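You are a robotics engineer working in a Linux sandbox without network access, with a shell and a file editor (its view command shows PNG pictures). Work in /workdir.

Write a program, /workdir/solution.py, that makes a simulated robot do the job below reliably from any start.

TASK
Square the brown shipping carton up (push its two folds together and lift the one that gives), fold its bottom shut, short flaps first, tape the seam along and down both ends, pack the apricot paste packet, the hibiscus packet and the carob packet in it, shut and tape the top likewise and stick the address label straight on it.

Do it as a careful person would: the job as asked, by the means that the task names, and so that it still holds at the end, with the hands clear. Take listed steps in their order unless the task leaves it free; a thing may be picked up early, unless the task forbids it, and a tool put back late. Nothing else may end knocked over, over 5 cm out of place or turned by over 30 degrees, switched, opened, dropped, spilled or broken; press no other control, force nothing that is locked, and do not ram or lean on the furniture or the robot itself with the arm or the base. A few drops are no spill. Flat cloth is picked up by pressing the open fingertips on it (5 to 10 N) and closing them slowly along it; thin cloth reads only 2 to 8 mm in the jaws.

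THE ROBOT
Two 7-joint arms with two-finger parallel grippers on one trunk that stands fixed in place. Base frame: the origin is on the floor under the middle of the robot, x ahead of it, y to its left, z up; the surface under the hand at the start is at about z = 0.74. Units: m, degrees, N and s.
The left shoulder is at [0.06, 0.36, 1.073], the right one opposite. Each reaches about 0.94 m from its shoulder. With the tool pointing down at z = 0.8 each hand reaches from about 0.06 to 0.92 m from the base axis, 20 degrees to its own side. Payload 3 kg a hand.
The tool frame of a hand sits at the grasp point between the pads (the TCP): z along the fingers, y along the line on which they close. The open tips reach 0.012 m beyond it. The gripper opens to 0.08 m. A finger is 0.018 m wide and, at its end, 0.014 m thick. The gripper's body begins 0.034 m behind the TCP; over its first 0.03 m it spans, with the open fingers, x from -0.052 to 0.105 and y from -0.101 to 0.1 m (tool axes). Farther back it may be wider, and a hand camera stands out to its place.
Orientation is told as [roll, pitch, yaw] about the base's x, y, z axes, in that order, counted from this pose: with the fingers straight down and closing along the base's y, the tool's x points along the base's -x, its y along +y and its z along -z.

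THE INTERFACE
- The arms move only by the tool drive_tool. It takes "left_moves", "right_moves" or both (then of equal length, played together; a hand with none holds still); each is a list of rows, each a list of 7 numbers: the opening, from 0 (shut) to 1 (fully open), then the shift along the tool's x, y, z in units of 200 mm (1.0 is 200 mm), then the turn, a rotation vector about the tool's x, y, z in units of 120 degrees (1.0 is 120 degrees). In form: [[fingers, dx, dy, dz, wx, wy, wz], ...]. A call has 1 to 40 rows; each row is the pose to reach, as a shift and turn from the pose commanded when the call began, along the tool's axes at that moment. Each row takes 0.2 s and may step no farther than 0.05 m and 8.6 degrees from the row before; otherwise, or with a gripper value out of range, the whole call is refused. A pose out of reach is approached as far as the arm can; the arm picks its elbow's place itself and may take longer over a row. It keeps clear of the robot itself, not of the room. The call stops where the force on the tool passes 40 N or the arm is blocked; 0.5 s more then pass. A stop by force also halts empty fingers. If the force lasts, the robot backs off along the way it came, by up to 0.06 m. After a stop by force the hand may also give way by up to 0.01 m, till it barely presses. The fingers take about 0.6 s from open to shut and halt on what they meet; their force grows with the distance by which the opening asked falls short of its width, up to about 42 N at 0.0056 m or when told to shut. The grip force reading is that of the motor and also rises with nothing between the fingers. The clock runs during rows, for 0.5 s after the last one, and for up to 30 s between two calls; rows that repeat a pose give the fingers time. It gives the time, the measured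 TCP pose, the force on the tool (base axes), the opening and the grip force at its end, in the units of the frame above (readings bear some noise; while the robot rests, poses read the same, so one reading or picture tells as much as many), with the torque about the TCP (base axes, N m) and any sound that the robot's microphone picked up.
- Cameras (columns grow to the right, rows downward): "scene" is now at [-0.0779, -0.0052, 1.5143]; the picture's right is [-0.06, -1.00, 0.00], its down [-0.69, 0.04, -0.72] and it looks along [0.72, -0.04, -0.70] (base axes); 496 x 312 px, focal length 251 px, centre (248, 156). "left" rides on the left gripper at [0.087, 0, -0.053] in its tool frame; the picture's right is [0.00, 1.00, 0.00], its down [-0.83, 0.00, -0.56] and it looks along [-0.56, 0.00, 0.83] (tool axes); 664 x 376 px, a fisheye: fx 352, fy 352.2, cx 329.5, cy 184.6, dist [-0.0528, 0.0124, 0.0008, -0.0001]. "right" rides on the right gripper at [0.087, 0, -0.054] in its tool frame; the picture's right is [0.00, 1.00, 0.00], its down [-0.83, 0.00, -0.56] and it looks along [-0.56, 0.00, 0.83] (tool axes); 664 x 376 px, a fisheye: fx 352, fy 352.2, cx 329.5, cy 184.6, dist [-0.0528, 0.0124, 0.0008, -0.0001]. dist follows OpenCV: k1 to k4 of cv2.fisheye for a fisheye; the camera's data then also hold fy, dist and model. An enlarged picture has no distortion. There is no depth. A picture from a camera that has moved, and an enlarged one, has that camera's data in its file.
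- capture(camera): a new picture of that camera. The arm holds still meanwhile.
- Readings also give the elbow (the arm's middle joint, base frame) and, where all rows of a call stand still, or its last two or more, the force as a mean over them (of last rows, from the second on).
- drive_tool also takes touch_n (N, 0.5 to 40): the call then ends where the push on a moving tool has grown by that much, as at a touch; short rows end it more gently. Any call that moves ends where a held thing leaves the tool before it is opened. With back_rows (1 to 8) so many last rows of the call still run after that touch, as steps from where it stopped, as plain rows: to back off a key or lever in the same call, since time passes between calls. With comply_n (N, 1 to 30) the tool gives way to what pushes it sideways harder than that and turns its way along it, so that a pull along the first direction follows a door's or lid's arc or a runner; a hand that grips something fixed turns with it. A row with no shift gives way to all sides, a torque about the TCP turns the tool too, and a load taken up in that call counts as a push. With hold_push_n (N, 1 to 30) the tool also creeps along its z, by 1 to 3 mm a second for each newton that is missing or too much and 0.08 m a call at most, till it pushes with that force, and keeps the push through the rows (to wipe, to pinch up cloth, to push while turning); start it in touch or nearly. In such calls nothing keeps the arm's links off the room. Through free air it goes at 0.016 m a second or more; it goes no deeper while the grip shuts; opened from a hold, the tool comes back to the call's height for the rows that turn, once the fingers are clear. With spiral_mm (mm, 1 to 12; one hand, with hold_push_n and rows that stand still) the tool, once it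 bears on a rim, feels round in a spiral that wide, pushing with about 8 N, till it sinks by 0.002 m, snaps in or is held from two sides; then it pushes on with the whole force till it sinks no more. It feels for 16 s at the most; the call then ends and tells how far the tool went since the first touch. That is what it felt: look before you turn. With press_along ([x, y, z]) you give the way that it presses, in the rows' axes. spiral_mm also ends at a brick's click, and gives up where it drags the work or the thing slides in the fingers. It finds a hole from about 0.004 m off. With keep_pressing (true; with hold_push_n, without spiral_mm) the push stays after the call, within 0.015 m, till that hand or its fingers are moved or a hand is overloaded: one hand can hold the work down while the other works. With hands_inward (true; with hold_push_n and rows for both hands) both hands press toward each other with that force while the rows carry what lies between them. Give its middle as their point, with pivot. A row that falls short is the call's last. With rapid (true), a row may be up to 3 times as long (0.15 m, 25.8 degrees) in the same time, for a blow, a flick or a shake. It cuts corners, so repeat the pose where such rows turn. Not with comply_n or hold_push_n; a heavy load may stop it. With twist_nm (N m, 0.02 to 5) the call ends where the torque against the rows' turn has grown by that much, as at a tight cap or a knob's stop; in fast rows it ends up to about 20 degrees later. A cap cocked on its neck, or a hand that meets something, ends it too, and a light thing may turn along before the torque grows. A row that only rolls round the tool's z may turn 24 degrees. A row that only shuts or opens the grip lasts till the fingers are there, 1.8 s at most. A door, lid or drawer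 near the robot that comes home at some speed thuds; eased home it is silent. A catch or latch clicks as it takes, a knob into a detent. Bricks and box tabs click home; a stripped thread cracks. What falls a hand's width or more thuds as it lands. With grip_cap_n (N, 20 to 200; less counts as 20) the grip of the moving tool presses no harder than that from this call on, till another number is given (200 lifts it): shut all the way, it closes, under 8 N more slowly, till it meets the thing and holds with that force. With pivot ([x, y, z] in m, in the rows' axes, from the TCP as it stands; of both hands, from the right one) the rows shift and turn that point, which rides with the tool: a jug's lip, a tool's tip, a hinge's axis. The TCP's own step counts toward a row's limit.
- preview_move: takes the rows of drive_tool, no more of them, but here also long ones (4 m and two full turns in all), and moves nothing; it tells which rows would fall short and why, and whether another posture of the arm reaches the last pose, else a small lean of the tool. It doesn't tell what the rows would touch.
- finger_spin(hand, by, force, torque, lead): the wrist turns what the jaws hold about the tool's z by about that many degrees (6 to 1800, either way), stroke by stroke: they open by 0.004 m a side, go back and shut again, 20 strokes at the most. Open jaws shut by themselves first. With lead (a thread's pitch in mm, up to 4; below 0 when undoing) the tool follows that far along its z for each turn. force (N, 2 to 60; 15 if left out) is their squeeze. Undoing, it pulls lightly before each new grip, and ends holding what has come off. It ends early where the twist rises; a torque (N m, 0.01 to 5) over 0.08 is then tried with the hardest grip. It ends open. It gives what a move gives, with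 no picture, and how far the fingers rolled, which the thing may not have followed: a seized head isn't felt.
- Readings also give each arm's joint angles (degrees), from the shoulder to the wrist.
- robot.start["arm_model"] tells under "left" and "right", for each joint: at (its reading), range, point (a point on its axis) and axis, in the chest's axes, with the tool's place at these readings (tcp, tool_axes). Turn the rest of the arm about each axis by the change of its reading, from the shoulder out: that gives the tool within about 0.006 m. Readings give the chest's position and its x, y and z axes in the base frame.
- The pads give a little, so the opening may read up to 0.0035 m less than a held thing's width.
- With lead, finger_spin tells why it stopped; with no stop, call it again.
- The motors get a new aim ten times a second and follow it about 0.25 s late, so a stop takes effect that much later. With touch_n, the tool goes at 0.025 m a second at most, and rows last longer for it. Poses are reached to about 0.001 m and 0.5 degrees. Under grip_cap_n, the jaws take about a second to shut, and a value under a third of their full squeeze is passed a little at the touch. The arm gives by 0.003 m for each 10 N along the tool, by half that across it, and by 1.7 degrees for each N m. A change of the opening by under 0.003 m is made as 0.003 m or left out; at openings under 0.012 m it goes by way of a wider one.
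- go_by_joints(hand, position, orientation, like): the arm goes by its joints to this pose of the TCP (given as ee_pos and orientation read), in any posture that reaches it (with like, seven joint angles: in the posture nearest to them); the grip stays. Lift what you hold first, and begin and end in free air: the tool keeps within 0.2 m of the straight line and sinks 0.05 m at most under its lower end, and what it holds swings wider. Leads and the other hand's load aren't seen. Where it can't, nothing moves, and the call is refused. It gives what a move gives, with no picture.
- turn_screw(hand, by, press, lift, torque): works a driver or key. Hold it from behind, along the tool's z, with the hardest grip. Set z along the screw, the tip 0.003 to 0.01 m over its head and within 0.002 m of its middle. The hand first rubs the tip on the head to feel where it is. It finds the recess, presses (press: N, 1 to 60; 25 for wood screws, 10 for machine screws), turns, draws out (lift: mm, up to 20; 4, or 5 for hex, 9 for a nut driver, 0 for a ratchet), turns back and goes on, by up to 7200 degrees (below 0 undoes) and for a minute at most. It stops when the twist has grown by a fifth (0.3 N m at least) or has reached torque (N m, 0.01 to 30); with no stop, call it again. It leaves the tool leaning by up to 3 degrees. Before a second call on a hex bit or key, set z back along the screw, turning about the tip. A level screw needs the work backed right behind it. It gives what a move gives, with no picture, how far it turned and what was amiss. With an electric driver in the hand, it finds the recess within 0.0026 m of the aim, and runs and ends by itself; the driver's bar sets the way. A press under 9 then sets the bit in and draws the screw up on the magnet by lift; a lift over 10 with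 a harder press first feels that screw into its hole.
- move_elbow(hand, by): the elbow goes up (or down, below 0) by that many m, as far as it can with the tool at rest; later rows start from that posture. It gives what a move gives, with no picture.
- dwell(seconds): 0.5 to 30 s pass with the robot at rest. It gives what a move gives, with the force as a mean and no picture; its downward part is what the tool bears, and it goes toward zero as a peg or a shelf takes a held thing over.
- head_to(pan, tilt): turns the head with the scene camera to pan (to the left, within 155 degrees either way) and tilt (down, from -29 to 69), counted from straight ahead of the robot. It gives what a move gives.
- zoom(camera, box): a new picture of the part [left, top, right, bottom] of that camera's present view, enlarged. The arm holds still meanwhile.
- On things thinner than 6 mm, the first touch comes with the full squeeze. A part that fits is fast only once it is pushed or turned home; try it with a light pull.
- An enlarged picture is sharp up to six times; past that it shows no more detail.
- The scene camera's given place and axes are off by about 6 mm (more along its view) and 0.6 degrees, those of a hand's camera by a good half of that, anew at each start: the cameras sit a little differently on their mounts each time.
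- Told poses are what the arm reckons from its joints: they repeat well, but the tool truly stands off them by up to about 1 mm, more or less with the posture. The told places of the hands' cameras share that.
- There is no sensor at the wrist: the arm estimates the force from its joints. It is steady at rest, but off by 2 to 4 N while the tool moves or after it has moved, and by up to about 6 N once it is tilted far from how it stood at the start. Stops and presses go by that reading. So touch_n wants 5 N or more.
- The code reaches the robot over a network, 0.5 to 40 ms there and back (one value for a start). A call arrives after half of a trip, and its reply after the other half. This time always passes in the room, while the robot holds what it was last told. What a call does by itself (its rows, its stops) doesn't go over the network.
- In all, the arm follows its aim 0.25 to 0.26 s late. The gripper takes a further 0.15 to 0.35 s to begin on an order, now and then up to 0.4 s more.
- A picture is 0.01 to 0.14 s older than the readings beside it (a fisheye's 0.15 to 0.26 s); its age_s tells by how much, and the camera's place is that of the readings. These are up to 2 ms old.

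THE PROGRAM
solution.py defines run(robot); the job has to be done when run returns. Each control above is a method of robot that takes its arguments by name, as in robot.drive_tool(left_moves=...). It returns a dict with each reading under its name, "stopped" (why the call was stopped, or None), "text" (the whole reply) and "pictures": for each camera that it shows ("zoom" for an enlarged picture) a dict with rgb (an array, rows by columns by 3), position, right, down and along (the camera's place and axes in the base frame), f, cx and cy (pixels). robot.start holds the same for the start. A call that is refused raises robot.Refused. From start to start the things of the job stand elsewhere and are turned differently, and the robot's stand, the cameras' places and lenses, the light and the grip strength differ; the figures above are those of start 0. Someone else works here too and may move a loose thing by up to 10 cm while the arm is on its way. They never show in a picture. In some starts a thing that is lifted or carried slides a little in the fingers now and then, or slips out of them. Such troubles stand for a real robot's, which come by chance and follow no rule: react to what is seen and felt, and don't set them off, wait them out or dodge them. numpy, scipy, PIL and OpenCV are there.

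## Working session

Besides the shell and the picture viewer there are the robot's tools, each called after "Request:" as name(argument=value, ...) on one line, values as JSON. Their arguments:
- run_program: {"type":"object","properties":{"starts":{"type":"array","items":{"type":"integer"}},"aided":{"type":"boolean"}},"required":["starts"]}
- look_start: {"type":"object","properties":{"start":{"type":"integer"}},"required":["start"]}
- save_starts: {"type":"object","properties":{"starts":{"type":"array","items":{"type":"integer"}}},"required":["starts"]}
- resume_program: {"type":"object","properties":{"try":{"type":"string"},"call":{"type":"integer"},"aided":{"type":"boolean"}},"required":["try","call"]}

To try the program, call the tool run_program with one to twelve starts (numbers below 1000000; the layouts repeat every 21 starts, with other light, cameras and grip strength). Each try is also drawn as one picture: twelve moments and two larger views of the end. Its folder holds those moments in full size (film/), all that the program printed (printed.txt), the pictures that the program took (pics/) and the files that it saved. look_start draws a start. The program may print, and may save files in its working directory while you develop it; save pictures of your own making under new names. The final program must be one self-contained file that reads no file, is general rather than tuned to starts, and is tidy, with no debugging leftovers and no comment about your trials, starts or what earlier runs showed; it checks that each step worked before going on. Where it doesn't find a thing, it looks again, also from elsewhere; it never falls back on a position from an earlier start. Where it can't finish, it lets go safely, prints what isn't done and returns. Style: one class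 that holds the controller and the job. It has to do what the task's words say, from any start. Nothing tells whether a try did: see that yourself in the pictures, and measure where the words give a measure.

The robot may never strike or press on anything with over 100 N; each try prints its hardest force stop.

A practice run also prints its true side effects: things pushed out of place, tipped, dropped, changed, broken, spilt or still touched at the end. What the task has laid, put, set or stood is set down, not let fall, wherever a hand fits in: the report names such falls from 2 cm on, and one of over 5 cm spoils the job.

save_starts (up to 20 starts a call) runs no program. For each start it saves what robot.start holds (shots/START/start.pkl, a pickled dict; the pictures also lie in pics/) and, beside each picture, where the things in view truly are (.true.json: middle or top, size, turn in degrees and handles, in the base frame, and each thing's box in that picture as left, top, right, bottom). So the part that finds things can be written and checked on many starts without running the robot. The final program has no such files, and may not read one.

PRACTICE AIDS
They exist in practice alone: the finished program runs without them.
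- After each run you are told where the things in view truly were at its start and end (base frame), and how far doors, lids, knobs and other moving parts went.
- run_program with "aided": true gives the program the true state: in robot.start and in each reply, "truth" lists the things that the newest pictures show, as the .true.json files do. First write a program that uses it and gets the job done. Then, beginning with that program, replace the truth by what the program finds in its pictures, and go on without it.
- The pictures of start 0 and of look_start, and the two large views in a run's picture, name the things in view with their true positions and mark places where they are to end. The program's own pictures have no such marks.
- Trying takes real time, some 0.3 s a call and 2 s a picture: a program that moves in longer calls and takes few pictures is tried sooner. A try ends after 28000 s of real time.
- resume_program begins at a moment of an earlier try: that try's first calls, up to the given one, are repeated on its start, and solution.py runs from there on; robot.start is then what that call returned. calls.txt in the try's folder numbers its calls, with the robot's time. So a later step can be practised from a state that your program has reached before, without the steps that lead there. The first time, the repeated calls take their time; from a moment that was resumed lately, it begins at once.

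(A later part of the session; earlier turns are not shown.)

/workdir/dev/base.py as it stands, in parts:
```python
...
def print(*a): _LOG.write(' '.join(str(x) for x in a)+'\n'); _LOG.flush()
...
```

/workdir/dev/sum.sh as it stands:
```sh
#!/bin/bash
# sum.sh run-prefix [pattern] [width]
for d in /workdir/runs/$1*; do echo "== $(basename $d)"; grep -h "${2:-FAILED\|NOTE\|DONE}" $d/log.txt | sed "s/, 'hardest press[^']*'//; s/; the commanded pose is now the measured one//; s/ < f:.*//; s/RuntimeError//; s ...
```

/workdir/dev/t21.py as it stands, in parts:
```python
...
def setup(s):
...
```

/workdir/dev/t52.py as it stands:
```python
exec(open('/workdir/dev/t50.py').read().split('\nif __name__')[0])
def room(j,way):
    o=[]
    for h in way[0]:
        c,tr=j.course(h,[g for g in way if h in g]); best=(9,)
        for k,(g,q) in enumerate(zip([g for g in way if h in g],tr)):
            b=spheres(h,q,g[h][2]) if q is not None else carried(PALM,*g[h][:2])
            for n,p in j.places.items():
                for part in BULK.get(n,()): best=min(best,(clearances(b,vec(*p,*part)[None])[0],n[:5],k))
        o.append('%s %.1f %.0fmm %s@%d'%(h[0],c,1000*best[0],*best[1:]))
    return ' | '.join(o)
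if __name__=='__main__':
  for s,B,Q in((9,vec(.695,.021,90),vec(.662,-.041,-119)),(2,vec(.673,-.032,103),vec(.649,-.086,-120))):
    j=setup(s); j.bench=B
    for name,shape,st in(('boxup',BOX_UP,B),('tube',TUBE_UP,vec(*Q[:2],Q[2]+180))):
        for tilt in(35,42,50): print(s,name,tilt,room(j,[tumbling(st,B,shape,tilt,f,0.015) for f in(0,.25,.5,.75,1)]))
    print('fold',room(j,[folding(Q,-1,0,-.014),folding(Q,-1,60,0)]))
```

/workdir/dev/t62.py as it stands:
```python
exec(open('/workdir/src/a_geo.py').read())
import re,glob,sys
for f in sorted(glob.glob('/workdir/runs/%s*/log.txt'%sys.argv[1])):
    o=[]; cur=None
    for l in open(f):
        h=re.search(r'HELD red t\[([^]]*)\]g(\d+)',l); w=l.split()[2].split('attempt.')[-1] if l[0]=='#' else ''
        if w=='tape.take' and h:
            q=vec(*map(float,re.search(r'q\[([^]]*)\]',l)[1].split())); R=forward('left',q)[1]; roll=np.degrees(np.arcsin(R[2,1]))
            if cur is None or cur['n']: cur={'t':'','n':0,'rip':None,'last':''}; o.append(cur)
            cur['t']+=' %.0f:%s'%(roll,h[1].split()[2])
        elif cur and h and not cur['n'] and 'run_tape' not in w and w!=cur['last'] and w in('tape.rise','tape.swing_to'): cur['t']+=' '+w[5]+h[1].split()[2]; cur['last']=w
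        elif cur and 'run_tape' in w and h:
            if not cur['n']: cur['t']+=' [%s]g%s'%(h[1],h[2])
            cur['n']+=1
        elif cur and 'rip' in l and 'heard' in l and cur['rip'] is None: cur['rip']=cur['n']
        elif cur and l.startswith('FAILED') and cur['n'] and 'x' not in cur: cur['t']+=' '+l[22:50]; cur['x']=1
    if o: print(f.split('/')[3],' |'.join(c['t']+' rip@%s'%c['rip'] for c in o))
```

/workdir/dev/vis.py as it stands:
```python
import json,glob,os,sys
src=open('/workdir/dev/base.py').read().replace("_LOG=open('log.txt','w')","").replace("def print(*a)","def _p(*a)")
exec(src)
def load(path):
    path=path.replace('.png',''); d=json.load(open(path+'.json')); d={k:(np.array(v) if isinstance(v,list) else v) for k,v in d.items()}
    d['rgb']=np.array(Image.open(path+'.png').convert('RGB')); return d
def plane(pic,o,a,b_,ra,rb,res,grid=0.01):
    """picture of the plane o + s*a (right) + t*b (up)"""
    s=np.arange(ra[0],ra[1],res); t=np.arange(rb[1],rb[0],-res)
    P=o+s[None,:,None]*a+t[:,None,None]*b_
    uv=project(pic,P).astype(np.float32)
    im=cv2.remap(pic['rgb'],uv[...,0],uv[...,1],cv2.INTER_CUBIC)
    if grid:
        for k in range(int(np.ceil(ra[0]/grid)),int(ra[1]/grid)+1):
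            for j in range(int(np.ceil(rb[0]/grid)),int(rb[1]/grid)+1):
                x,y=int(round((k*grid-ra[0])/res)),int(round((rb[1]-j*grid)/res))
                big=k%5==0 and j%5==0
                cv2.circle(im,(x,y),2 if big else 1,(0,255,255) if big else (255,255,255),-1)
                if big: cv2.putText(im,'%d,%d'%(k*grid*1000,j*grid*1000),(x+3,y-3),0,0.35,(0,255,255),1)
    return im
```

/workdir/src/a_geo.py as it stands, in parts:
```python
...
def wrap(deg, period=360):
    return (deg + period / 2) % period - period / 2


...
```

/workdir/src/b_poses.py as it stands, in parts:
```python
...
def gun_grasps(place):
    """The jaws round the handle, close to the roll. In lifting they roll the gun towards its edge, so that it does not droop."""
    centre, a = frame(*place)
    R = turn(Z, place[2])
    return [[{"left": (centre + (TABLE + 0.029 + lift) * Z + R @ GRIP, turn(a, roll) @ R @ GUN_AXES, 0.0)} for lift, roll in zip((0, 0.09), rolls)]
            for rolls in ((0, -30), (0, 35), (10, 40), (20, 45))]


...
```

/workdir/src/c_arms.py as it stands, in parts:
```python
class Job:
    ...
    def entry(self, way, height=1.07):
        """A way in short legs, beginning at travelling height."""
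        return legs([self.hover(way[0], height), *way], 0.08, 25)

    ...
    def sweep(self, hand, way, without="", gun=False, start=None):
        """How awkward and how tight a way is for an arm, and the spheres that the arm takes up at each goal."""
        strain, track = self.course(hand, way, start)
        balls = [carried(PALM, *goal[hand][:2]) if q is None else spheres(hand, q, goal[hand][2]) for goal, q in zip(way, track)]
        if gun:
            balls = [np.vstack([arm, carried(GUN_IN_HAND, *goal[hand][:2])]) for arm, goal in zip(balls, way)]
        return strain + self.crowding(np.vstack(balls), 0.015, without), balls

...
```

```bash
cd /workdir; N=30 dev/sum.sh 069 "FAILED\|NOTE\|DONE\|DROOP" 220; python3 dev/t62.py 069
```

```text
== 069_start10
   DROOP -3.0 (89, '[-45.5 17.7 7.6]')
FAILED 7 ("the roller did not find the carton's top") | press_top:1344 < run_tape:1363 < tape:1297
   DROOP -1.1 (88, '[-43.1 17.1 1.4]')
   NOTE 238 ['left hand out of reach: row 2 (row 2: joint 1, 3, 7 at its end; short by 0.006 m and 1.0 degrees)']
   NOTE 239 ['left hand out of reach: row 2 (row 2: joint 1, 3, 7 at its end; short by 0.005 m and 1.0 degrees)']
   NOTE 240 ['left hand out of reach: row 2 (row 2: joint 1, 3, 7 at its end; short by 0.004 m and 1.0 degrees)']
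   NOTE 241 ['left hand out of reach: row 2 (row 2: joint 1, 3, 7 at its end; short by 0.005 m and 0.0 degrees)']
FAILED 7 ('the left hand fell short of its goal') | move:649 < roll:1316 < press_top:1339 < run_tape:1363 < tape:1297
   NOTE 244 ['right hand out of reach: row 5 (row 5: the arm is stretched; short by 0.028 m and 0.0 degrees)']
   DROOP -1.9 (87, '[-43.1 17.5 2.9]')
   NOTE 310 ['left hand out of reach: row 2 (row 2: joint 1, 3, 7 at its end; short by 0.005 m and 0.0 degrees)']
   NOTE 311 ['left hand out of reach: row 2 (row 2: joint 1, 3, 7 at its end; short by 0.005 m and 0.0 degrees)']
   NOTE 312 ['left hand out of reach: row 2 (row 2: joint 1, 3, 7 at its end; short by 0.005 m and 0.0 degrees)']
   NOTE 313 ['left hand out of reach: row 2 (row 2: joint 1, 3, 7 at its end; short by 0.005 m and 0.0 degrees)']
   NOTE 314 ['left hand out of reach: row 2 (row 2: joint 1, 3, 7 at its end; short by 0.005 m and 0.0 degrees)']
   NOTE 315 ['left hand out of reach: row 2 (row 2: joint 1, 3, 7 at its end; short by 0.004 m and 0.0 degrees)']
FAILED 7 ('the left hand fell short of its goal') | move:649 < roll:1316 < press_top:1339 < run_tape:1363 < tape:1297
== 069_start11
   DROOP 3.4 (90, '[-38.1 17.2 2.5]')
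FAILED 7 ('the tape did not catch') | run_tape:1354 < tape:1297
   DROOP 2.5 (89, '[-38.1 17.2 4.4]')
   NOTE 226 ['left hand out of reach: row 2 (row 2: joint 7 at its end; short by 0.004 m and 0.0 degrees)']
   NOTE 236 ['left hand out of reach: row 2 (row 2: joint 7 at its end; short by 0.004 m and 0.0 degrees)']
FAILED 7 ('the left hand fell short of its goal') | move:649 < roll:1316 < run_tape:1366 < tape:1297
   DROOP 1.6 (89, '[-39.3 16.9 4.0]')
   NOTE 315 ['left hand out of reach: row 2 (row 2: joint 7 at its end; short by 0.004 m and 0.0 degrees)']
FAILED 7 ('the left hand fell short of its goal') | move:649 < roll:1316 < run_tape:1366 < tape:1297
== 069_start12
   DROOP 6.9 (98, '[-42.1 17.4 14.9]')
FAILED 7 ('the tape did not catch') | run_tape:1354 < tape:1297
   DROOP 99.0 (115, '[-34.6 17.5 25.9]')
FAILED 7 ('the gun has turned in the jaws') | see_droop:1001 < see_droop:1568 < run_tape:1347 < tape:1297
   DROOP 99.0 (106, '[-40.4 17.9 22.4]')
FAILED 7 ('the gun has turned in the jaws') | see_droop:1001 < see_droop:1568 < run_tape:1347 < tape:1297
== 069_start13
   DROOP 0.6 (90, '[-44.1 16.1 2.8]')
   NOTE 365 ['right hand out of reach: row 2 (row 2: the arm is stretched; short by 0.014 m and 0.0 degrees)']
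   DROOP 0.7 (90, '[-42.2 17.3 2.9]')
   NOTE SLOW 496 125 s for 2.3
   NOTE SLOW 497 221 s for 1.8
== 069_start14
   DROOP -7.6 (115, '[-38.6 17.0 25.5]')
FAILED 7 ("the roller did not find the carton's end") | press_wall:1335 < run_tape:1351 < tape:1297
   DROOP -14.9 (117, '[-40.5 17.5 28.5]')
FAILED 7 ("the roller did not find the carton's end") | press_wall:1335 < run_tape:1351 < tape:1297
   DROOP 2.9 (115, '[-41.0 16.3 25.0]')
FAILED 7 ('the tape did not catch') | run_tape:1354 < tape:1297
== 069_start8
   NOTE 42 ['stopped in row 18 (left hand): the force on the tool passed its limit at 40 N']
FAILED 3 ('stopped in row 18 (left hand): the force on the tool passed its limit at 40 N') | move:649 < square_up:1103
   NOTE 44 ['stopped in row 1 (left hand): the force on the tool passed its limit at 40 N']
BACKOFF FAILED ('stopped in row 1 (left hand): the force on the tool passed its limit at 40 N')
FAILED 3 ('the carton did not stay square') | square_up:1113
FAILED 3 ('a hand came down on something') | lower:657 < square_up:1100
069_start10  21:9 45:7 r8 s8 [-45 18 7]g34 "the roller did not find the rip@5 | 20:1 44:1 r1 s1 [-43 18 2]g33 'the left hand fell short of rip@6 | 20:2 46:2 r2 s2 [-43 17 2]g33 'the left hand fell short of rip@6
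069_start11  9:3 41:3 r3 s3 [-38 17 3]g43 'the tape did not catch') |  rip@None | 9:4 40:4 r4 s4 [-38 17 4]g43 'the left hand fell short of rip@6 | 10:3 39:4 r4 s3 [-39 17 4]g43 'the left hand fell short of rip@7
069_start12  20:9 44:8 r8 s13 [-42 18 16]g22 'the tape did not catch') |  rip@None | 9:4 40:12 r13 s25 [-35 17 26]g22 'the gun has turned in the j rip@None | 21:9 45:13 r17 s21 [-40 17 24]g22 'the gun has turned in the j rip@None
069_start13  11:4 40:3 r3 s3 [-44 17 3]g26 rip@7 | 10:2 40:2 r2 s2 [-42 17 3]g26 rip@7
069_start14  10:4 40:14 r21 s25 [-39 17 25]g23 "the roller did not find the rip@None | 9:4 40:8 r17 s29 [-40 17 28]g22 "the roller did not find the rip@None | 10:3 40:9 r9 s25 [-41 16 25]g22 'the tape did not catch') |  rip@None
```

```bash
cd /workdir && cat dev/lg.sh; grep -h PLAN runs/069_start1[01]/log.txt; for r in 10 11; do echo == $r; grep "attempt.tape" runs/069_start$r/log.txt | grep "| L" | sed 's/work.attempt.tape.//; s/||.*HELD red t//; s/||.*//' | head -48 | cut -c1-150; done
```

```text
#!/bin/bash
# lg.sh run from to : calls from..to without pictures and free moves (A=1 all), joint angles with Q=1, torques with T=1, flaps with P=1
awk -v a=$2 -v b=${3:-9999} '/^#/{n=substr($1,2)+0} n>=a && n<=b' /workdir/runs/$1/log.txt | grep -v " dw ||.*shoot\|shoot.* dw\| ca ||\| zo ||" | if [ -z "$A" ]; then grep -v "^#.*\(swing_to\|rise\) "; else cat; fi | sed 's/see_carton.see_carton/see/; s/^\(\S*\) t[0-9]* \(work.\)\?attempt\./\1 /; s/back_off.back_off/BACK/; s/ dr |//; s/[lrfb]bf=90 //g; s/[lr]w=8[789] //g; s/ t90//; s/; the commanded pose is now the measured one//; s/ (the readings are from after the stop)//; s/, approached as far as the arm can//' | if [ -z "$Q" ]; then sed 's/ q\[[^]]*\]//g'; else cat; fi | if [ -z "$T" ]; then sed 's/ T\[[^]]*\]//g';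 else cat; fi | if [ -z "$P" ]; then sed 's/[a-z]*=-\?[0-9]* //g'; else cat; fi | cut -c1-${W:-200}
   PLAN bench_cost [695 -90 92] [0.0 0.0 0.0 0.2 1.4]
   PLAN berth_cost [683 -140 92] [0.5 0.0 0.1 0.0 0.5 0.1]
   PLAN dock_cost [683 -29 24] [0.3 0.7 0.1 0.7 0.1 0.4 0.9]
   PLAN squaring_cost [781 -109 -89] [0.9 0.0 0.2 0.4]
   PLAN bench_cost [674 -80 88] [0.0 0.0 0.0 0.1 0.2]
   PLAN berth_cost [654 -130 83] [0.7 0.0 0.0 0.0 0.0 0.2]
   PLAN dock_cost [682 -21 24] [0.1 0.7 0.1 0.5 0.1 0.3 0.4]
   PLAN squaring_cost [669 -100 -119] [1.2 0.1 0.3 0.4]
== 10
#125 t276 take.reach_for.approach dr | L[480 360 1124] F[1 -3 -1] T[0.27 0.11 -0.25] o56.0 q[-2 -24 2 136 1 68 0] 
#126 t278 take.reach_for.approach.swing_to go | L[703 334 1141] F[-1 -2 -2] T[0.14 -0.04 -0.05] o56.0 q[2 9 2 99 -7 63 -40] 
#127 t280 take.reach_for.approach.swing_to go | L[877 314 1070] F[-2 -2 -2] T[0.20 -0.08 0.12] o56.0 q[-2 43 11 62 -16 57 -79] 
#128 t282 take.reach_for.approach dr | L[877 316 853] F[-1 0 -1] T[0.04 -0.03 -0.11] o56.0 q[-1 56 7 70 -20 35 -73] 
#131 t287 take dr | L[891 327 777] F[-1 -3 -2] T[0.18 0.00 0.07] o56.0 q[-1 69 6 58 -20 34 -74] 
#132 t289 take dr | L[892 326 781] F[1 -2 4] T[0.15 0.39 -0.12] o25.0 q[-1 69 7 58 -20 34 -74] [-45 16 9]g33
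#133 t292 take dr | L[890 327 866] F[-2 -0 -5] T[0.13 0.17 -0.01] o22.1 q[9 56 -12 81 -27 -1 -54] [-45 18 7]g33
#134 t295 rise dr | L[889 325 1201] F[-3 -2 -6] T[0.26 0.03 0.01] o21.9 q[-2 30 7 74 -20 32 -73] [-45 17 8]g33
#135 t297 swing_to go | L[754 273 1164] F[1 -1 -7] T[0.16 0.43 -0.13] o21.9 q[-7 14 12 95 21 52 -33] [-46 17 8]g34
#136 t299 swing_to go | L[608 186 1164] F[1 -2 -8] T[-0.27 0.38 -0.23] o21.9 q[-8 -4 12 120 65 67 5] [-46 17 7]g33
#137 t301 swing_to go | L[517 154 1164] F[2 -2 -6] T[-0.30 -0.14 -0.28] o21.9 q[-4 -17 8 148 110 78 36] [-46 17 8]g33
#148 t319 run_tape dr | L[440 -109 1042] F[-0 -0 -7] T[-0.45 0.03 -0.08] o21.9 q[11 7 32 140 147 63 -10] [-45 18 7]g34
#151 t321 run_tape dr | L[449 -105 1024] F[2 -2 -6] T[-0.31 0.05 -0.12] o21.9 q[10 12 31 139 144 68 -12] [-45 17 7]g33
#152 t323 run_tape.press_wall.roll dr | L[462 -100 1024] F[-2 -1 -8] T[-0.66 0.33 -0.11] o21.9 q[10 13 30 138 142 68 -11] [-45 17 8]g33
#153 t324 run_tape.press_wall.roll dr | L[464 -100 1024] F[-5 -2 -7] T[-0.70 0.73 -0.01] o21.9 q[10 13 30 137 142 68 -10] [-46 17 7]g33
#154 t325 run_tape.press_wall.roll dr | L[466 -99 1024] F[-6 -4 -5] T[-0.70 0.90 -0.14] o21.9 q[10 13 30 137 142 68 -10] [-46 17 8]g34
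#155 t325 run_tape.press_wall.roll dr | L[467 -99 1024] F[-6 -4 -8] T[-0.90 0.83 -0.13] o22.1 q[10 13 30 137 142 68 -10] [-46 17 7]g33
#156 t326 run_tape.press_wall.roll dr | L[469 -98 1024] F[-7 -4 -7] T[-0.84 0.88 -0.11] o22.2 q[9 13 30 137 141 68 -9] [-46 19 7]g33
#157 t329 run_tape.roll dr | L[470 -97 1057] F[-5 -5 -9] T[-0.82 0.85 -0.07] o22.4 q[9 8 30 137 142 66 -5] [-45 18 7]g33
#158 t333 run_tape.roll dr | L[482 -95 1082] F[-12 -6 3] T[-0.84 0.97 -0.04] o23.0 q[9 6 30 135 140 64 -2] [-44 20 7]g33
#159 t334 run_tape.press_top.roll dr | L[481 -96 1082] F[-14 -6 9] T[-0.52 0.85 -0.04] o22.9 q[9 6 30 135 140 64 -2] [-45 20 7]g33
#160 t336 run_tape.roll dr | L[501 -92 1090] F[-19 -9 28] T[-0.74 0.81 -0.29] o25.3 q[8 8 29 133 137 65 -1] [-40 25 6]g33
#163 t345 run_tape.press_top.roll dr | L[576 -58 1096] F[0 -2 -7] T[-0.40 -0.01 -0.17] o21.9 q[4 12 26 125 131 63 17] [-44 18 6]g34
#164 t346 run_tape.press_top.roll dr | L[577 -58 1089] F[0 -1 -7] T[-0.37 -0.02 -0.01] o21.9 q[4 14 26 125 131 63 17] [-44 17 6]g33
#165 t347 run_tape.press_top.roll dr | L[577 -58 1082] F[-1 -2 -8] T[-0.28 -0.05 0.08] o21.9 q[4 14 26 125 131 63 16] [-44 17 6]g33
#166 t348 run_tape.press_top.roll dr | L[577 -58 1076] F[1 -1 -8] T[-0.38 0.03 -0.09] o21.9 q[5 15 26 125 131 64 15] [-43 17 6]g33
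#167 t350 run_tape.press_top.roll dr | L[577 -59 1068] F[-1 -2 -7] T[-0.36 -0.07 0.19] o21.9 q[5 16 26 125 131 64 14] [-44 17 6]g33
#168 t351 run_tape.press_top.roll dr | L[577 -59 1061] F[-0 -4 -6] T[-0.31 0.12 0.15] o21.9 q[5 17 25 125 131 64 14] [-44 17 6]g33
#169 t352 run_tape.press_top.roll dr | L[576 -58 1055] F[1 -2 -6] T[-0.11 -0.02 -0.06] o21.9 q[5 18 25 125 131 65 13] [-44 18 6]g33
#170 t353 run_tape.press_top.roll dr | L[577 -58 1048] F[1 -2 -8] T[-0.54 -0.16 -0.06] o21.9 q[5 18 25 125 131 65 12] [-44 17 6]g32
#192 t389 take.reach_for.approach dr | L[480 360 1123] F[-0 -3 -0] T[0.39 0.09 -0.15] o56.3 q[-2 -24 2 136 1 68 -0] 
#193 t391 take.reach_for.approach.swing_to go | L[702 336 1140] F[0 -2 -0] T[0.11 0.02 -0.03] o56.3 q[2 9 2 99 -8 63 -40] 
#194 t393 take.reach_for.approach.swing_to go | L[876 322 1071] F[-0 -1 0] T[0.04 0.10 -0.08] o56.3 q[-3 42 10 62 -16 57 -78] 
#195 t395 take.reach_for.approach dr | L[877 322 853] F[1 -4 -3] T[0.44 0.20 0.08] o56.3 q[-2 56 7 70 -20 36 -73] 
#198 t400 take dr | L[888 325 775] F[0 -1 -2] T[0.06 0.12 -0.01] o56.3 q[-1 68 6 60 -20 34 -73] 
#199 t403 take dr | L[888 324 779] F[2 -1 2] T[0.10 0.22 -0.06] o21.9 q[-1 68 6 60 -20 34 -73] [-43 17 1]g33
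#200 t406 take dr | L[887 325 865] F[-0 -2 -6] T[0.49 0.12 0.06] o21.9 q[9 56 -13 82 -27 -1 -54] [-44 17 1]g33
#201 t408 rise dr | L[887 326 1198] F[-2 -2 -6] T[0.37 -0.04 0.12] o21.9 q[-2 30 6 75 -20 32 -72] [-43 17 1]g33
#202 t410 swing_to go | L[766 318 1163] F[2 -2 -5] T[0.19 0.61 -0.20] o21.9 q[-23 17 25 93 23 53 -34] [-44 18 1]g33
#203 t412 swing_to go | L[648 226 1164] F[1 -1 -7] T[-0.27 0.41 -0.32] o21.9 q[-40 4 38 114 66 70 2] [-44 17 1]g33
#204 t414 swing_to go | L[596 186 1164] F[1 -2 -7] T[-0.33 -0.08 -0.21] o21.9 q[-64 -7 61 134 108 86 38] [-43 17 2]g33
#215 t431 run_tape dr | L[512 -73 1043] F[-1 -2 -7] T[-0.40 0.05 0.01] o21.9 q[-78 -27 110 136 148 82 15] [-43 18 2]g33
#218 t433 run_tape dr | L[522 -70 1025] F[0 -4 -9] T[-0.76 -0.10 -0.10] o21.9 q[-83 -32 114 135 149 86 15] [-43 18 1]g33
#219 t435 run_tape.press_wall.roll dr | L[534 -66 1024] F[-1 -2 -6] T[-0.53 0.03 -0.12] o21.9 q[-85 -33 115 134 149 88 16] [-43 17 2]g33
#220 t436 run_tape.press_wall.roll dr | L[536 -66 1024] F[-5 -2 -7] T[-0.83 0.44 0.20] o21.9 q[-86 -33 115 133 149 88 17] [-43 17 1]g33
#221 t436 run_tape.press_wall.roll dr | L[538 -66 1024] F[-4 -2 -7] T[-0.82 0.67 -0.14] o21.9 q[-86 -33 116 133 149 88 17] [-43 17 2]g33
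#222 t437 run_tape.press_wall.roll dr | L[538 -66 1024] F[-4 -2 -8] T[-0.86 0.69 -0.22] o21.9 q[-86 -33 116 133 149 88 18] [-42 17 1]g34
#223 t438 run_tape.press_wall.roll dr | L[538 -66 1024] F[-4 -3 -8] T[-0.86 0.67 -0.22] o21.9 q[-86 -33 116 133 149 88 18] [-42 17 1]g33
== 11
#124 t289 take.reach_for.approach dr | L[480 360 1123] F[-2 0 0] T[0.00 -0.16 -0.08] o56.0 q[0 -24 -0 136 -0 68 0] 
#125 t291 take.reach_for.approach.swing_to go | L[695 341 1149] F[-1 -1 1] T[0.11 -0.23 -0.13] o56.0 q[3 10 -1 95 -4 70 -41] 
#126 t293 take.reach_for.approach.swing_to go | L[855 320 1070] F[-1 -2 1] T[0.22 -0.22 0.07] o56.0 q[2 46 4 53 -10 72 -81] 
#127 t295 take.reach_for.approach dr | L[874 319 855] F[-1 -2 2] T[0.12 -0.08 -0.03] o56.0 q[2 61 4 57 -11 53 -78] 
#130 t300 take dr | L[877 327 776] F[-2 -2 1] T[0.21 -0.35 -0.02] o56.0 q[2 72 3 50 -11 50 -78] 
#131 t303 take dr | L[876 328 777] F[-1 -2 4] T[0.21 0.02 -0.08] o22.1 q[2 72 3 50 -11 50 -79] [-38 18 3]g43
#132 t306 take dr | L[876 328 866] F[-2 -2 -3] T[0.39 -0.03 0.02] o21.8 q[9 52 -11 85 -19 4 -61] [-38 18 3]g43
#133 t308 rise dr | L[876 328 1199] F[-2 0 -2] T[0.13 -0.07 -0.22] o21.8 q[4 29 -2 74 -12 38 -76] [-38 18 3]g43
#134 t310 swing_to go | L[747 276 1164] F[1 -0 -4] T[0.20 0.37 -0.16] o21.8 q[0 14 2 94 26 57 -36] [-38 17 3]g44
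#135 t312 swing_to go | L[616 192 1164] F[1 -0 -3] T[0.01 0.35 -0.32] o21.8 q[-1 -3 3 120 67 68 3] [-39 18 3]g43
#136 t314 swing_to go | L[529 160 1164] F[0 -2 -2] T[0.33 0.31 -0.01] o21.8 q[-2 -15 5 146 109 78 35] [-39 17 3]g43
#147 t333 run_tape dr | L[448 -102 1044] F[-2 -0 -2] T[0.27 0.23 0.07] o21.8 q[13 7 28 139 145 64 -8] [-38 17 3]g43
#150 t335 run_tape dr | L[457 -99 1026] F[-3 -1 -1] T[0.33 0.43 0.20] o21.8 q[14 9 28 138 145 61 -9] [-39 17 2]g43
#151 t336 run_tape.press_wall.roll dr | L[470 -94 1026] F[-4 0 -1] T[0.29 0.13 0.24] o21.8 q[13 10 27 137 143 61 -9] [-38 17 3]g43
#152 t338 run_tape.press_wall.roll dr | L[473 -93 1026] F[-4 0 -2] T[0.09 0.38 0.09] o21.8 q[13 10 27 137 143 61 -8] [-38 17 3]g43
#153 t338 run_tape.press_wall.roll dr | L[475 -93 1026] F[-6 -0 -1] T[0.12 0.64 0.04] o21.8 q[13 10 27 136 142 60 -7] [-38 17 3]g43
#154 t339 run_tape.press_wall.roll dr | L[476 -92 1026] F[-6 -2 -0] T[0.02 0.96 -0.13] o21.8 q[12 10 27 136 142 61 -7] [-38 17 3]g43
#155 t341 run_tape dr | L[451 -101 1044] F[-1 0 -3] T[0.19 0.18 0.03] o21.8 q[14 5 29 139 146 59 -7] [-38 17 3]g42
#178 t378 take.reach_for.approach dr | L[480 360 1123] F[-0 0 2] T[0.03 -0.08 -0.16] o56.3 q[-0 -24 0 136 0 69 -0] 
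#179 t380 take.reach_for.approach.swing_to go | L[690 319 1139] F[-2 -0 2] T[-0.04 -0.25 -0.05] o56.3 q[-4 11 12 96 -12 71 -38] 
#180 t382 take.reach_for.approach.swing_to go | L[850 325 1069] F[-2 1 2] T[-0.09 -0.18 -0.12] o56.3 q[-10 46 24 56 -24 72 -75] 
#181 t384 take.reach_for.approach dr | L[868 323 855] F[-3 -2 1] T[0.15 -0.36 -0.07] o56.3 q[-7 62 19 59 -28 54 -72] 
#184 t389 take dr | L[866 324 777] F[-1 -1 3] T[0.17 -0.15 -0.08] o56.3 q[-6 70 17 55 -28 50 -70] 
#185 t391 take dr | L[866 325 778] F[-3 -2 5] T[0.09 0.21 -0.16] o22.3 q[-6 70 17 55 -28 50 -70] [-38 18 4]g43
#186 t394 take dr | L[867 324 866] F[-2 -2 -5] T[0.34 -0.12 0.01] o21.8 q[1 51 -2 84 -49 8 -38] [-38 17 4]g43
#187 t396 rise dr | L[868 324 1200] F[-0 -1 -5] T[0.29 -0.12 -0.08] o21.8 q[-10 28 18 75 -28 41 -66] [-38 17 4]g43
#188 t398 swing_to go | L[741 245 1163] F[-0 2 -5] T[-0.07 0.24 -0.13] o21.8 q[-8 15 16 91 14 60 -29] [-39 17 4]g43
#189 t400 swing_to go | L[616 162 1164] F[-1 -0 -5] T[-0.08 0.25 -0.16] o21.8 q[4 0 1 114 59 70 8] [-38 17 5]g43
#190 t402 swing_to go | L[552 134 1163] F[0 -1 0] T[0.44 0.25 -0.17] o21.8 q[6 -8 -0 140 107 78 36] [-38 17 4]g42
#201 t420 run_tape dr | L[452 -120 1043] F[-1 -0 -4] T[0.11 0.24 0.00] o21.8 q[27 9 15 135 140 64 -4] [-38 17 4]g43
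#204 t422 run_tape dr | L[462 -117 1026] F[-0 -0 -4] T[0.04 0.20 -0.10] o21.8 q[27 11 15 134 140 63 -5] [-38 17 4]g43
#205 t423 run_tape.press_wall.roll dr | L[476 -114 1025] F[-2 -0 -4] T[0.03 0.21 -0.03] o21.8 q[26 12 14 133 138 63 -4] [-38 17 4]g43
#206 t424 run_tape.press_wall.roll dr | L[479 -113 1025] F[-2 -1 -3] T[0.04 0.30 -0.01] o21.8 q[26 13 14 132 138 63 -4] [-38 17 5]g43
#207 t425 run_tape.press_wall.roll dr | L[481 -113 1025] F[-3 -0 -4] T[0.06 0.39 -0.03] o21.8 q[26 13 14 132 138 63 -4] [-38 17 4]g43
#208 t426 run_tape.press_wall.roll dr | L[483 -112 1025] F[-5 -1 -4] T[-0.06 0.81 -0.18] o21.8 q[26 13 14 132 138 63 -3] [-38 17 4]g43
#209 t426 run_tape.press_wall.roll dr | L[483 -112 1025] F[-6 -1 -4] T[-0.14 0.88 -0.16] o21.8 q[26 13 14 132 138 63 -3] [-39 16 4]g43
#210 t427 run_tape.press_wall.roll dr | L[484 -112 1025] F[-7 -1 -4] T[-0.23 1.02 -0.12] o21.8 q[25 13 14 132 138 63 -3] [-38 18 4]g43
#211 t430 run_tape.roll dr | L[484 -112 1059] F[-6 -1 -3] T[-0.04 1.00 -0.24] o21.8 q[25 9 14 132 137 60 1] [-38 17 4]g43
#212 t434 run_tape.roll dr | L[499 -107 1080] F[-1 1 -2] T[0.20 0.16 -0.12] o21.8 q[25 8 14 130 135 58 3] [-39 17 5]g43
#213 t435 run_tape.press_top.roll dr | L[499 -106 1076] F[-1 0 -1] T[0.28 0.25 -0.10] o21.8 q[25 8 14 130 135 59 2] [-38 17 4]g43
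#214 t435 run_tape.press_top.roll dr | L[500 -108 1074] F[-1 1 2] T[0.35 0.04 0.00] o21.8 q[25 8 14 130 135 59 2] [-38 17 4]g44
#215 t436 run_tape.press_top.roll dr | L[499 -107 1073] F[-2 1 4] T[0.36 -0.07 0.01] o21.8 q[25 8 14 130 135 59 1] [-38 17 4]g43
#216 t438 run_tape.roll dr | L[523 -100 1072] F[-3 1 4] T[0.23 -0.42 0.04] o21.8 q[24 11 13 127 132 60 2] [-38 17 5]g43
#219 t447 run_tape.press_top.roll dr | L[593 -82 1096] F[-3 1 7] T[0.23 -0.16 0.19] o21.8 q[20 15 11 118 125 59 24] [-38 17 4]g43
#220 t453 run_tape.press_top.roll dr | L[666 -61 1107] F[-2 -1 6] T[-0.07 0.03 -0.14] o21.8 q[17 22 10 106 119 59 46] [-38 17 4]g43
#221 t458 run_tape.press_top.roll dr | L[741 -41 1105] F[-3 1 6] T[-0.10 0.52 0.00] o21.8 q[14 32 9 92 112 59 68] [-38 17 5]g43
#222 t464 run_tape.press_top.roll dr | L[813 -20 1090] F[-3 -1 6] T[-0.06 0.72 0.03] o21.8 q[14 44 6 75 108 59 91] [-38 17 5]g43
#223 t470 run_tape.press_top.roll dr | L[881 -2 1063] F[-0 0 3] T[0.15 0.63 -0.21] o21.8 q[14 63 3 46 101 59 117] [-38 17 4]g43
```

```bash
cd /workdir && cat dev/t51.py; cat dev/t56.py | head -30; cat dev/lay.py | head -30
```

```text
exec(open('/workdir/dev/t50.py').read().split('\nif __name__')[0])
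ims=[]
for s in map(int,sys.argv[2:]):
    j=setup(s); t0=time.time(); j.bench=j.best_place(j.bench_cost,(90,105,75,120)); j.berth=j.best_place(j.berth_cost,(90,105,75,120)); j.dock=j.best_place(j.dock_cost,(25,10,40)); sq=j.best_place(j.squaring_cost,range(-120,-44,15)); f=lambda p,c:'(%.3f %.3f %.0f)'%tuple(p)+'+'.join('%.0f'%x for x in c(p))
    t1=time.time(); r=j.route(j.places['carton'],sq); t2=time.time()
    print(s,'flat',f(j.places['carton'],j.squaring_cost),'->',f(sq,j.squaring_cost),j.folder(sq)[1],'B',f(j.bench,j.bench_cost),'P',f(j.berth,j.berth_cost),'D',f(j.dock,j.dock_cost),'route %.1f'%max(j.crowding(outline(p,(HALF_FLAT,HALF_TUBE)),0.005) for p in r),'%.0fs %.0fs'%(t1-t0,t2-t1),flush=True)
    im,rect,arrow=canvas(j,340)
    for p in r: rect(p,(HALF_FLAT,HALF_TUBE),(200,220,230))
    rect(sq,(HALF_FLAT,HALF_TUBE),(0,100,160)); arrow(sq,(0,100,160))
    for p,c in((j.bench,(200,0,0)),(j.berth,(200,0,200)),(j.dock,(0,160,0))): rect(p,(.108,.073),c); arrow(p,c)
    cv2.putText(im,str(s),(5,20),0,0.6,(0,0,0),2); cv2.imwrite('/workdir/tmp/plan%02d.png'%s,im)
exec(open('/workdir/dev/t52.py').read().split('\nif __name__')[0])
def restore(run,k):
    j=setup(int(run.split('start')[1])%21); j.__dict__.update(pickle.load(open('/workdir/runs/%s/state%02d.pkl'%(run,k),'rb'))); return j
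np.set_printoptions(precision=3,suppress=True,linewidth=200)
exec(open('/workdir/dev/vis.py').read())
S=300; tiles=[]
for n in range(21):
    T={}
    for c in ('scene','left','right'):
        for t in json.load(open('shots/%d/pics/000_%s.true.json'%(n,c)))['things']: T[t['name']]=t
    pic=load('shots/%d/pics/000_scene.png'%n)
    im=plane(pic,V(0,0,0.74),V(0,-1,0),V(1,0,0),(-0.95,0.7),(0.25,1.15),1/S*1.5,grid=0).copy()
    px=lambda p:(int((0.95-p[1])*S/1.5),int((1.15-p[0])*S/1.5))
    def rect(c,yaw,a,b,col):
        u=dirv(yaw); v=np.cross(Z,u); cv2.polylines(im,[np.array([px(V(*c)+i*a/2*u+j*b/2*v) for i,j in ((1,1),(1,-1),(-1,-1),(-1,1))])],True,col,1)
    t=T['brown shipping carton']; rect(V(*t['centre'])+0.07*dirv(t['yaw']),t['yaw'],0.35,0.24,(255,255,0)); cv2.circle(im,px(V(*t['centre'])-0.1*dirv(t['yaw']+90)),2,(255,255,0),-1)
    for k in ('packet tray','label feeder','red tape gun'):
        if k in T: rect(T[k]['centre'],T[k]['yaw'],*T[k]['size'][:2],(0,255,255))
    cv2.line(im,px((0.56,0.3)),px((0.56,-0.3)),(255,0,0),1); cv2.circle(im,px((0.7,-0.08)),2,(255,0,0),-1)
    cv2.putText(im,str(n),(5,15),0,0.5,(255,255,255),2); tiles.append(im)
tiles+=[tiles[0]*0]*3
Image.fromarray(np.vstack([np.hstack(tiles[i:i+4]) for i in range(0,24,4)])).save('tmp/a.png')
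```

```bash
cd /workdir && for r in 10 11 12 13 14; do grep -h "see_droop.*ca" runs/069_start$r/log.txt | cut -d' ' -f1 | tr '\n' ' '; echo; done; ls runs/069_start12/pics | tr '\n' ' '; cat dev/mont.py
```

```text
#150 #217 #293 
#149 #203 #282 
#147 #202 #250 
#149 #413 
#139 #203 #266 
000_left.json 000_left.png 000_right.json 000_right.png 000_scene.json 000_scene.png 002_scene.json 002_scene.png 008_left.json 008_left.png 010_right.json 010_right.png 011_zoom.json 011_zoom.png 012_zoom.json 012_zoom.png 018_right.json 018_right.png 025_right.json 025_right.png 029_zoom.json 029_zoom.png 030_zoom.json 030_zoom.png 032_left.json 032_left.png 034_right.json 034_right.png 035_zoom.json 035_zoom.png 036_zoom.json 036_zoom.png 038_zoom.json 038_zoom.png 053_zoom.json 053_zoom.png 081_zoom.json 081_zoom.png 100_zoom.json 100_zoom.png 101_zoom.json 101_zoom.png 115_zoom.json 115_zoom.png 116_zoom.json 116_zoom.png 129_zoom.json 129_zoom.png 144_zoom.json 144_zoom.png 145_zoom.json 145_zoom.png 152_left.json 152_left.png 172_zoom.json 172_zoom.png 175_left.json 175_left.png 207_zoom.json 207_zoom.png 213_left.json 213_left.png 232_zoom.json 232_zoom.png 235_left.json 235_left.png 259_zoom.json 259_zoom.png 265_left.json 265_left.png 283_zoom.json 283_zoom.png 287_left.json 287_left.png import sys
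from PIL import Image, ImageDraw
# mont.py out cols scale files...
out,cols,sc=sys.argv[1],int(sys.argv[2]),float(sys.argv[3])
ims=[Image.open(f).convert('RGB') for f in sys.argv[4:]]
W=int(max(i.size[0] for i in ims)*sc); H=int(max(i.size[1] for i in ims)*sc)
m=Image.new('RGB',(W*cols,H*((len(ims)+cols-1)//cols)))
for k,(i,f) in enumerate(zip(ims,sys.argv[4:])):
    i=i.resize((int(i.size[0]*sc),int(i.size[1]*sc)),Image.LANCZOS)
    ImageDraw.Draw(i).text((3,3),f.split('/')[-1],fill=(255,255,0))
    m.paste(i,((k%cols)*W,(k//cols)*H))
m.save(out)
```

```bash
cd /workdir && for r in 10 11 12 13 14; do ls runs/069_start$r/pics/*_left.png | sed 's/.*\///' | tr '\n' ' '; echo; done
```

```text
000_left.png 008_left.png 031_left.png 156_left.png 178_left.png 229_left.png 251_left.png 310_left.png 332_left.png 
000_left.png 008_left.png 033_left.png 155_left.png 177_left.png 213_left.png 235_left.png 298_left.png 319_left.png 
000_left.png 008_left.png 032_left.png 152_left.png 175_left.png 213_left.png 235_left.png 265_left.png 287_left.png 
000_left.png 008_left.png 032_left.png 155_left.png 177_left.png 322_left.png 344_left.png 364_left.png 438_left.png 459_left.png 
000_left.png 008_left.png 019_left.png 026_left.png 033_left.png 145_left.png 167_left.png 214_left.png 236_left.png 282_left.png 303_left.png 
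```

```bash
cd /workdir && R=runs/069_start; python3 dev/mont.py tmp/m.png 3 0.75 ${R}10/pics/{178,251}_left.png ${R}11/pics/177_left.png ${R}12/pics/{175,235,287}_left.png ${R}14/pics/{167,236}_left.png ${R}13/pics/177_left.png
```

```text
(no output)
```

View /workdir/tmp/m.png

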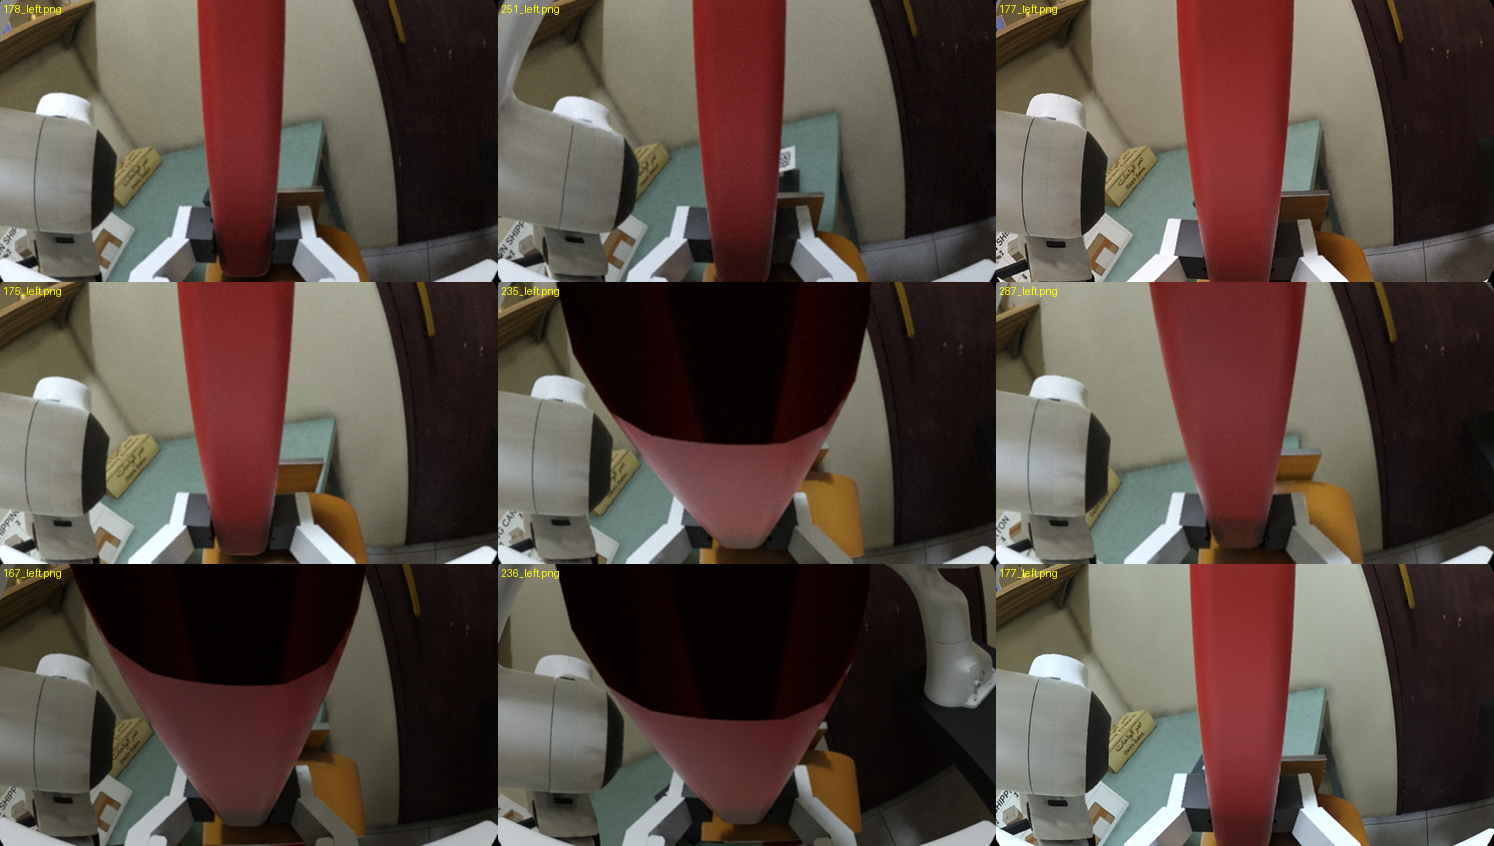

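```bash
cd /workdir && cat dev/t50.py | head -40; cat > dev/t64.py <<'P'
exec(open('/workdir/dev/t50.py').read().split('\nif __name__')[0])
for s in range(21):
    j=setup(s); g=j.places['tape gun']
    print(s,'table',np.round(j.table,2),'gun',np.round(g,2),'rel yaw %.0f'%wrap(g[2]-j.table[2]),' '.join('%.1f'%j.sweep('left',j.entry(w),'tape gun')[0] for w in gun_grasps(g)))
P
python3 dev/t64.py x
```

```text
exec(open('/workdir/dev/t21.py').read().split('\nif __name__')[0])
def canvas(j,S=420):
    front,ahead=frame(*j.table); side=left_of(ahead)
    im=np.full((int(0.75*S),int(1.25*S),3),255,np.uint8)
    def px(p): p=flat(p)-front; return (int((0.625-p@side)*S),int((0.55-p@ahead)*S))
    def poly(c,col,w=1): cv2.polylines(im,[np.array([px(p) for p in c])],True,col,w,cv2.LINE_AA)
    def rect(place,half,col,mid=(0,0),w=1): poly(block(*place,(*mid,0),(*half,0))[[0,2,6,4]],col,w)
    rect(j.table,(0.23,0.625),(0,120,0),(0.23,0))
    for n,p in j.places.items():
        for b in BULK.get(n,()): rect(p,b[3:5],(0,0,200) if n!='label' else (60,60,60),b[:2])
    for h in HANDS: cv2.circle(im,px(SHOULDER[h]),int(0.8*S),(220,220,220),1)
    def arrow(place,col): c,u=frame(*place); cv2.arrowedLine(im,px(c),px(c+0.06*u),col,1,cv2.LINE_AA)
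    return im,rect,arrow
if __name__=='__main__':
    ims=[]
    for s in range(21):
        j=setup(s); im,rect,arrow=canvas(j,340); rect(j.places['carton'],(HALF_FLAT,HALF_TUBE),(0,100,160)); arrow(j.places['carton'],(0,100,160)); cv2.putText(im,str(s),(5,20),0,0.6,(0,0,0),2); ims.append(im)
    ims+=[ims[0]*0]*3
    cv2.imwrite('/workdir/tmp/lay.png',np.vstack([np.hstack(ims[k:k+4]) for k in range(0,24,4)]))
0 table [ 0.56 -0.08  0.  ] gun [  0.9    0.25 -90.  ] rel yaw -90 72.5 62.7 0.8 13.1
1 table [ 0.49  0.28 45.  ] gun [  0.53   0.75 -51.  ] rel yaw -96 19.1 5.4 1.3 29.5
2 table [ 0.56 -0.03  0.  ] gun [  0.88   0.31 -93.  ] rel yaw -93 70.0 2.3 1.0 1.4
3 table [ 0.56 -0.1   0.  ] gun [  0.9    0.23 -90.  ] rel yaw -90 72.6 62.8 0.9 3.9
4 table [ 0.49  0.28 45.  ] gun [  0.48   0.8  -59.  ] rel yaw -104 30.1 13.7 2.3 2.8
5 table [ 0.6  -0.05  0.  ] gun [  0.95   0.28 -90.  ] rel yaw -90 77.2 67.3 63.8 60.5
6 table [ 0.54 -0.09  0.  ] gun [  0.89   0.23 -90.  ] rel yaw -90 71.4 61.6 0.8 1.4
7 table [ 0.55 -0.08  0.  ] gun [  0.9    0.25 -90.  ] rel yaw -90 71.9 62.1 0.7 1.2
8 table [ 0.54 -0.08  0.  ] gun [  0.89   0.24 -90.  ] rel yaw -90 71.2 61.4 0.8 2.2
9 table [0.56 0.01 0.  ] gun [  0.9    0.34 -90.  ] rel yaw -90 72.3 62.5 0.7 1.1
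10 table [ 0.56 -0.09  0.  ] gun [  0.91   0.24 -91.  ] rel yaw -91 73.8 63.8 5.4 1.0
11 table [ 0.56 -0.09  0.  ] gun [  0.9    0.24 -90.  ] rel yaw -90 72.5 62.7 0.8 7.8
12 table [0.53 0.01 0.  ] gun [  0.88   0.33 -90.  ] rel yaw -90 70.1 2.5 0.9 1.0
13 table [ 0.54 -0.04  0.  ] gun [  0.88   0.28 -90.  ] rel yaw -90 70.7 6.9 0.9 5.7
14 table [0.56 0.01 0.  ] gun [  0.9    0.33 -90.  ] rel yaw -90 72.5 62.7 0.9 1.0
15 table [ 0.56 -0.08  0.  ] gun [  0.89   0.26 -96.  ] rel yaw -96 72.1 62.3 0.7 1.2
16 table [ 0.49  0.28 45.  ] gun [  0.51   0.75 -45.  ] rel yaw -90 0.1 1.5 1.2 6.6
17 table [ 0.56 -0.04  0.  ] gun [  0.91   0.29 -90.  ] rel yaw -90 73.1 63.3 1.6 0.8
18 table [0.55 0.02 0.  ] gun [  0.91   0.35 -88.  ] rel yaw -88 73.0 63.1 1.3 0.9
19 table [ 0.56 -0.09  0.  ] gun [  0.9    0.23 -90.  ] rel yaw -90 72.6 62.8 0.9 1.7
20 table [ 0.55 -0.1   0.  ] gun [  0.9    0.25 -90.  ] rel yaw -90 72.7 62.7 0.7 1.6
```

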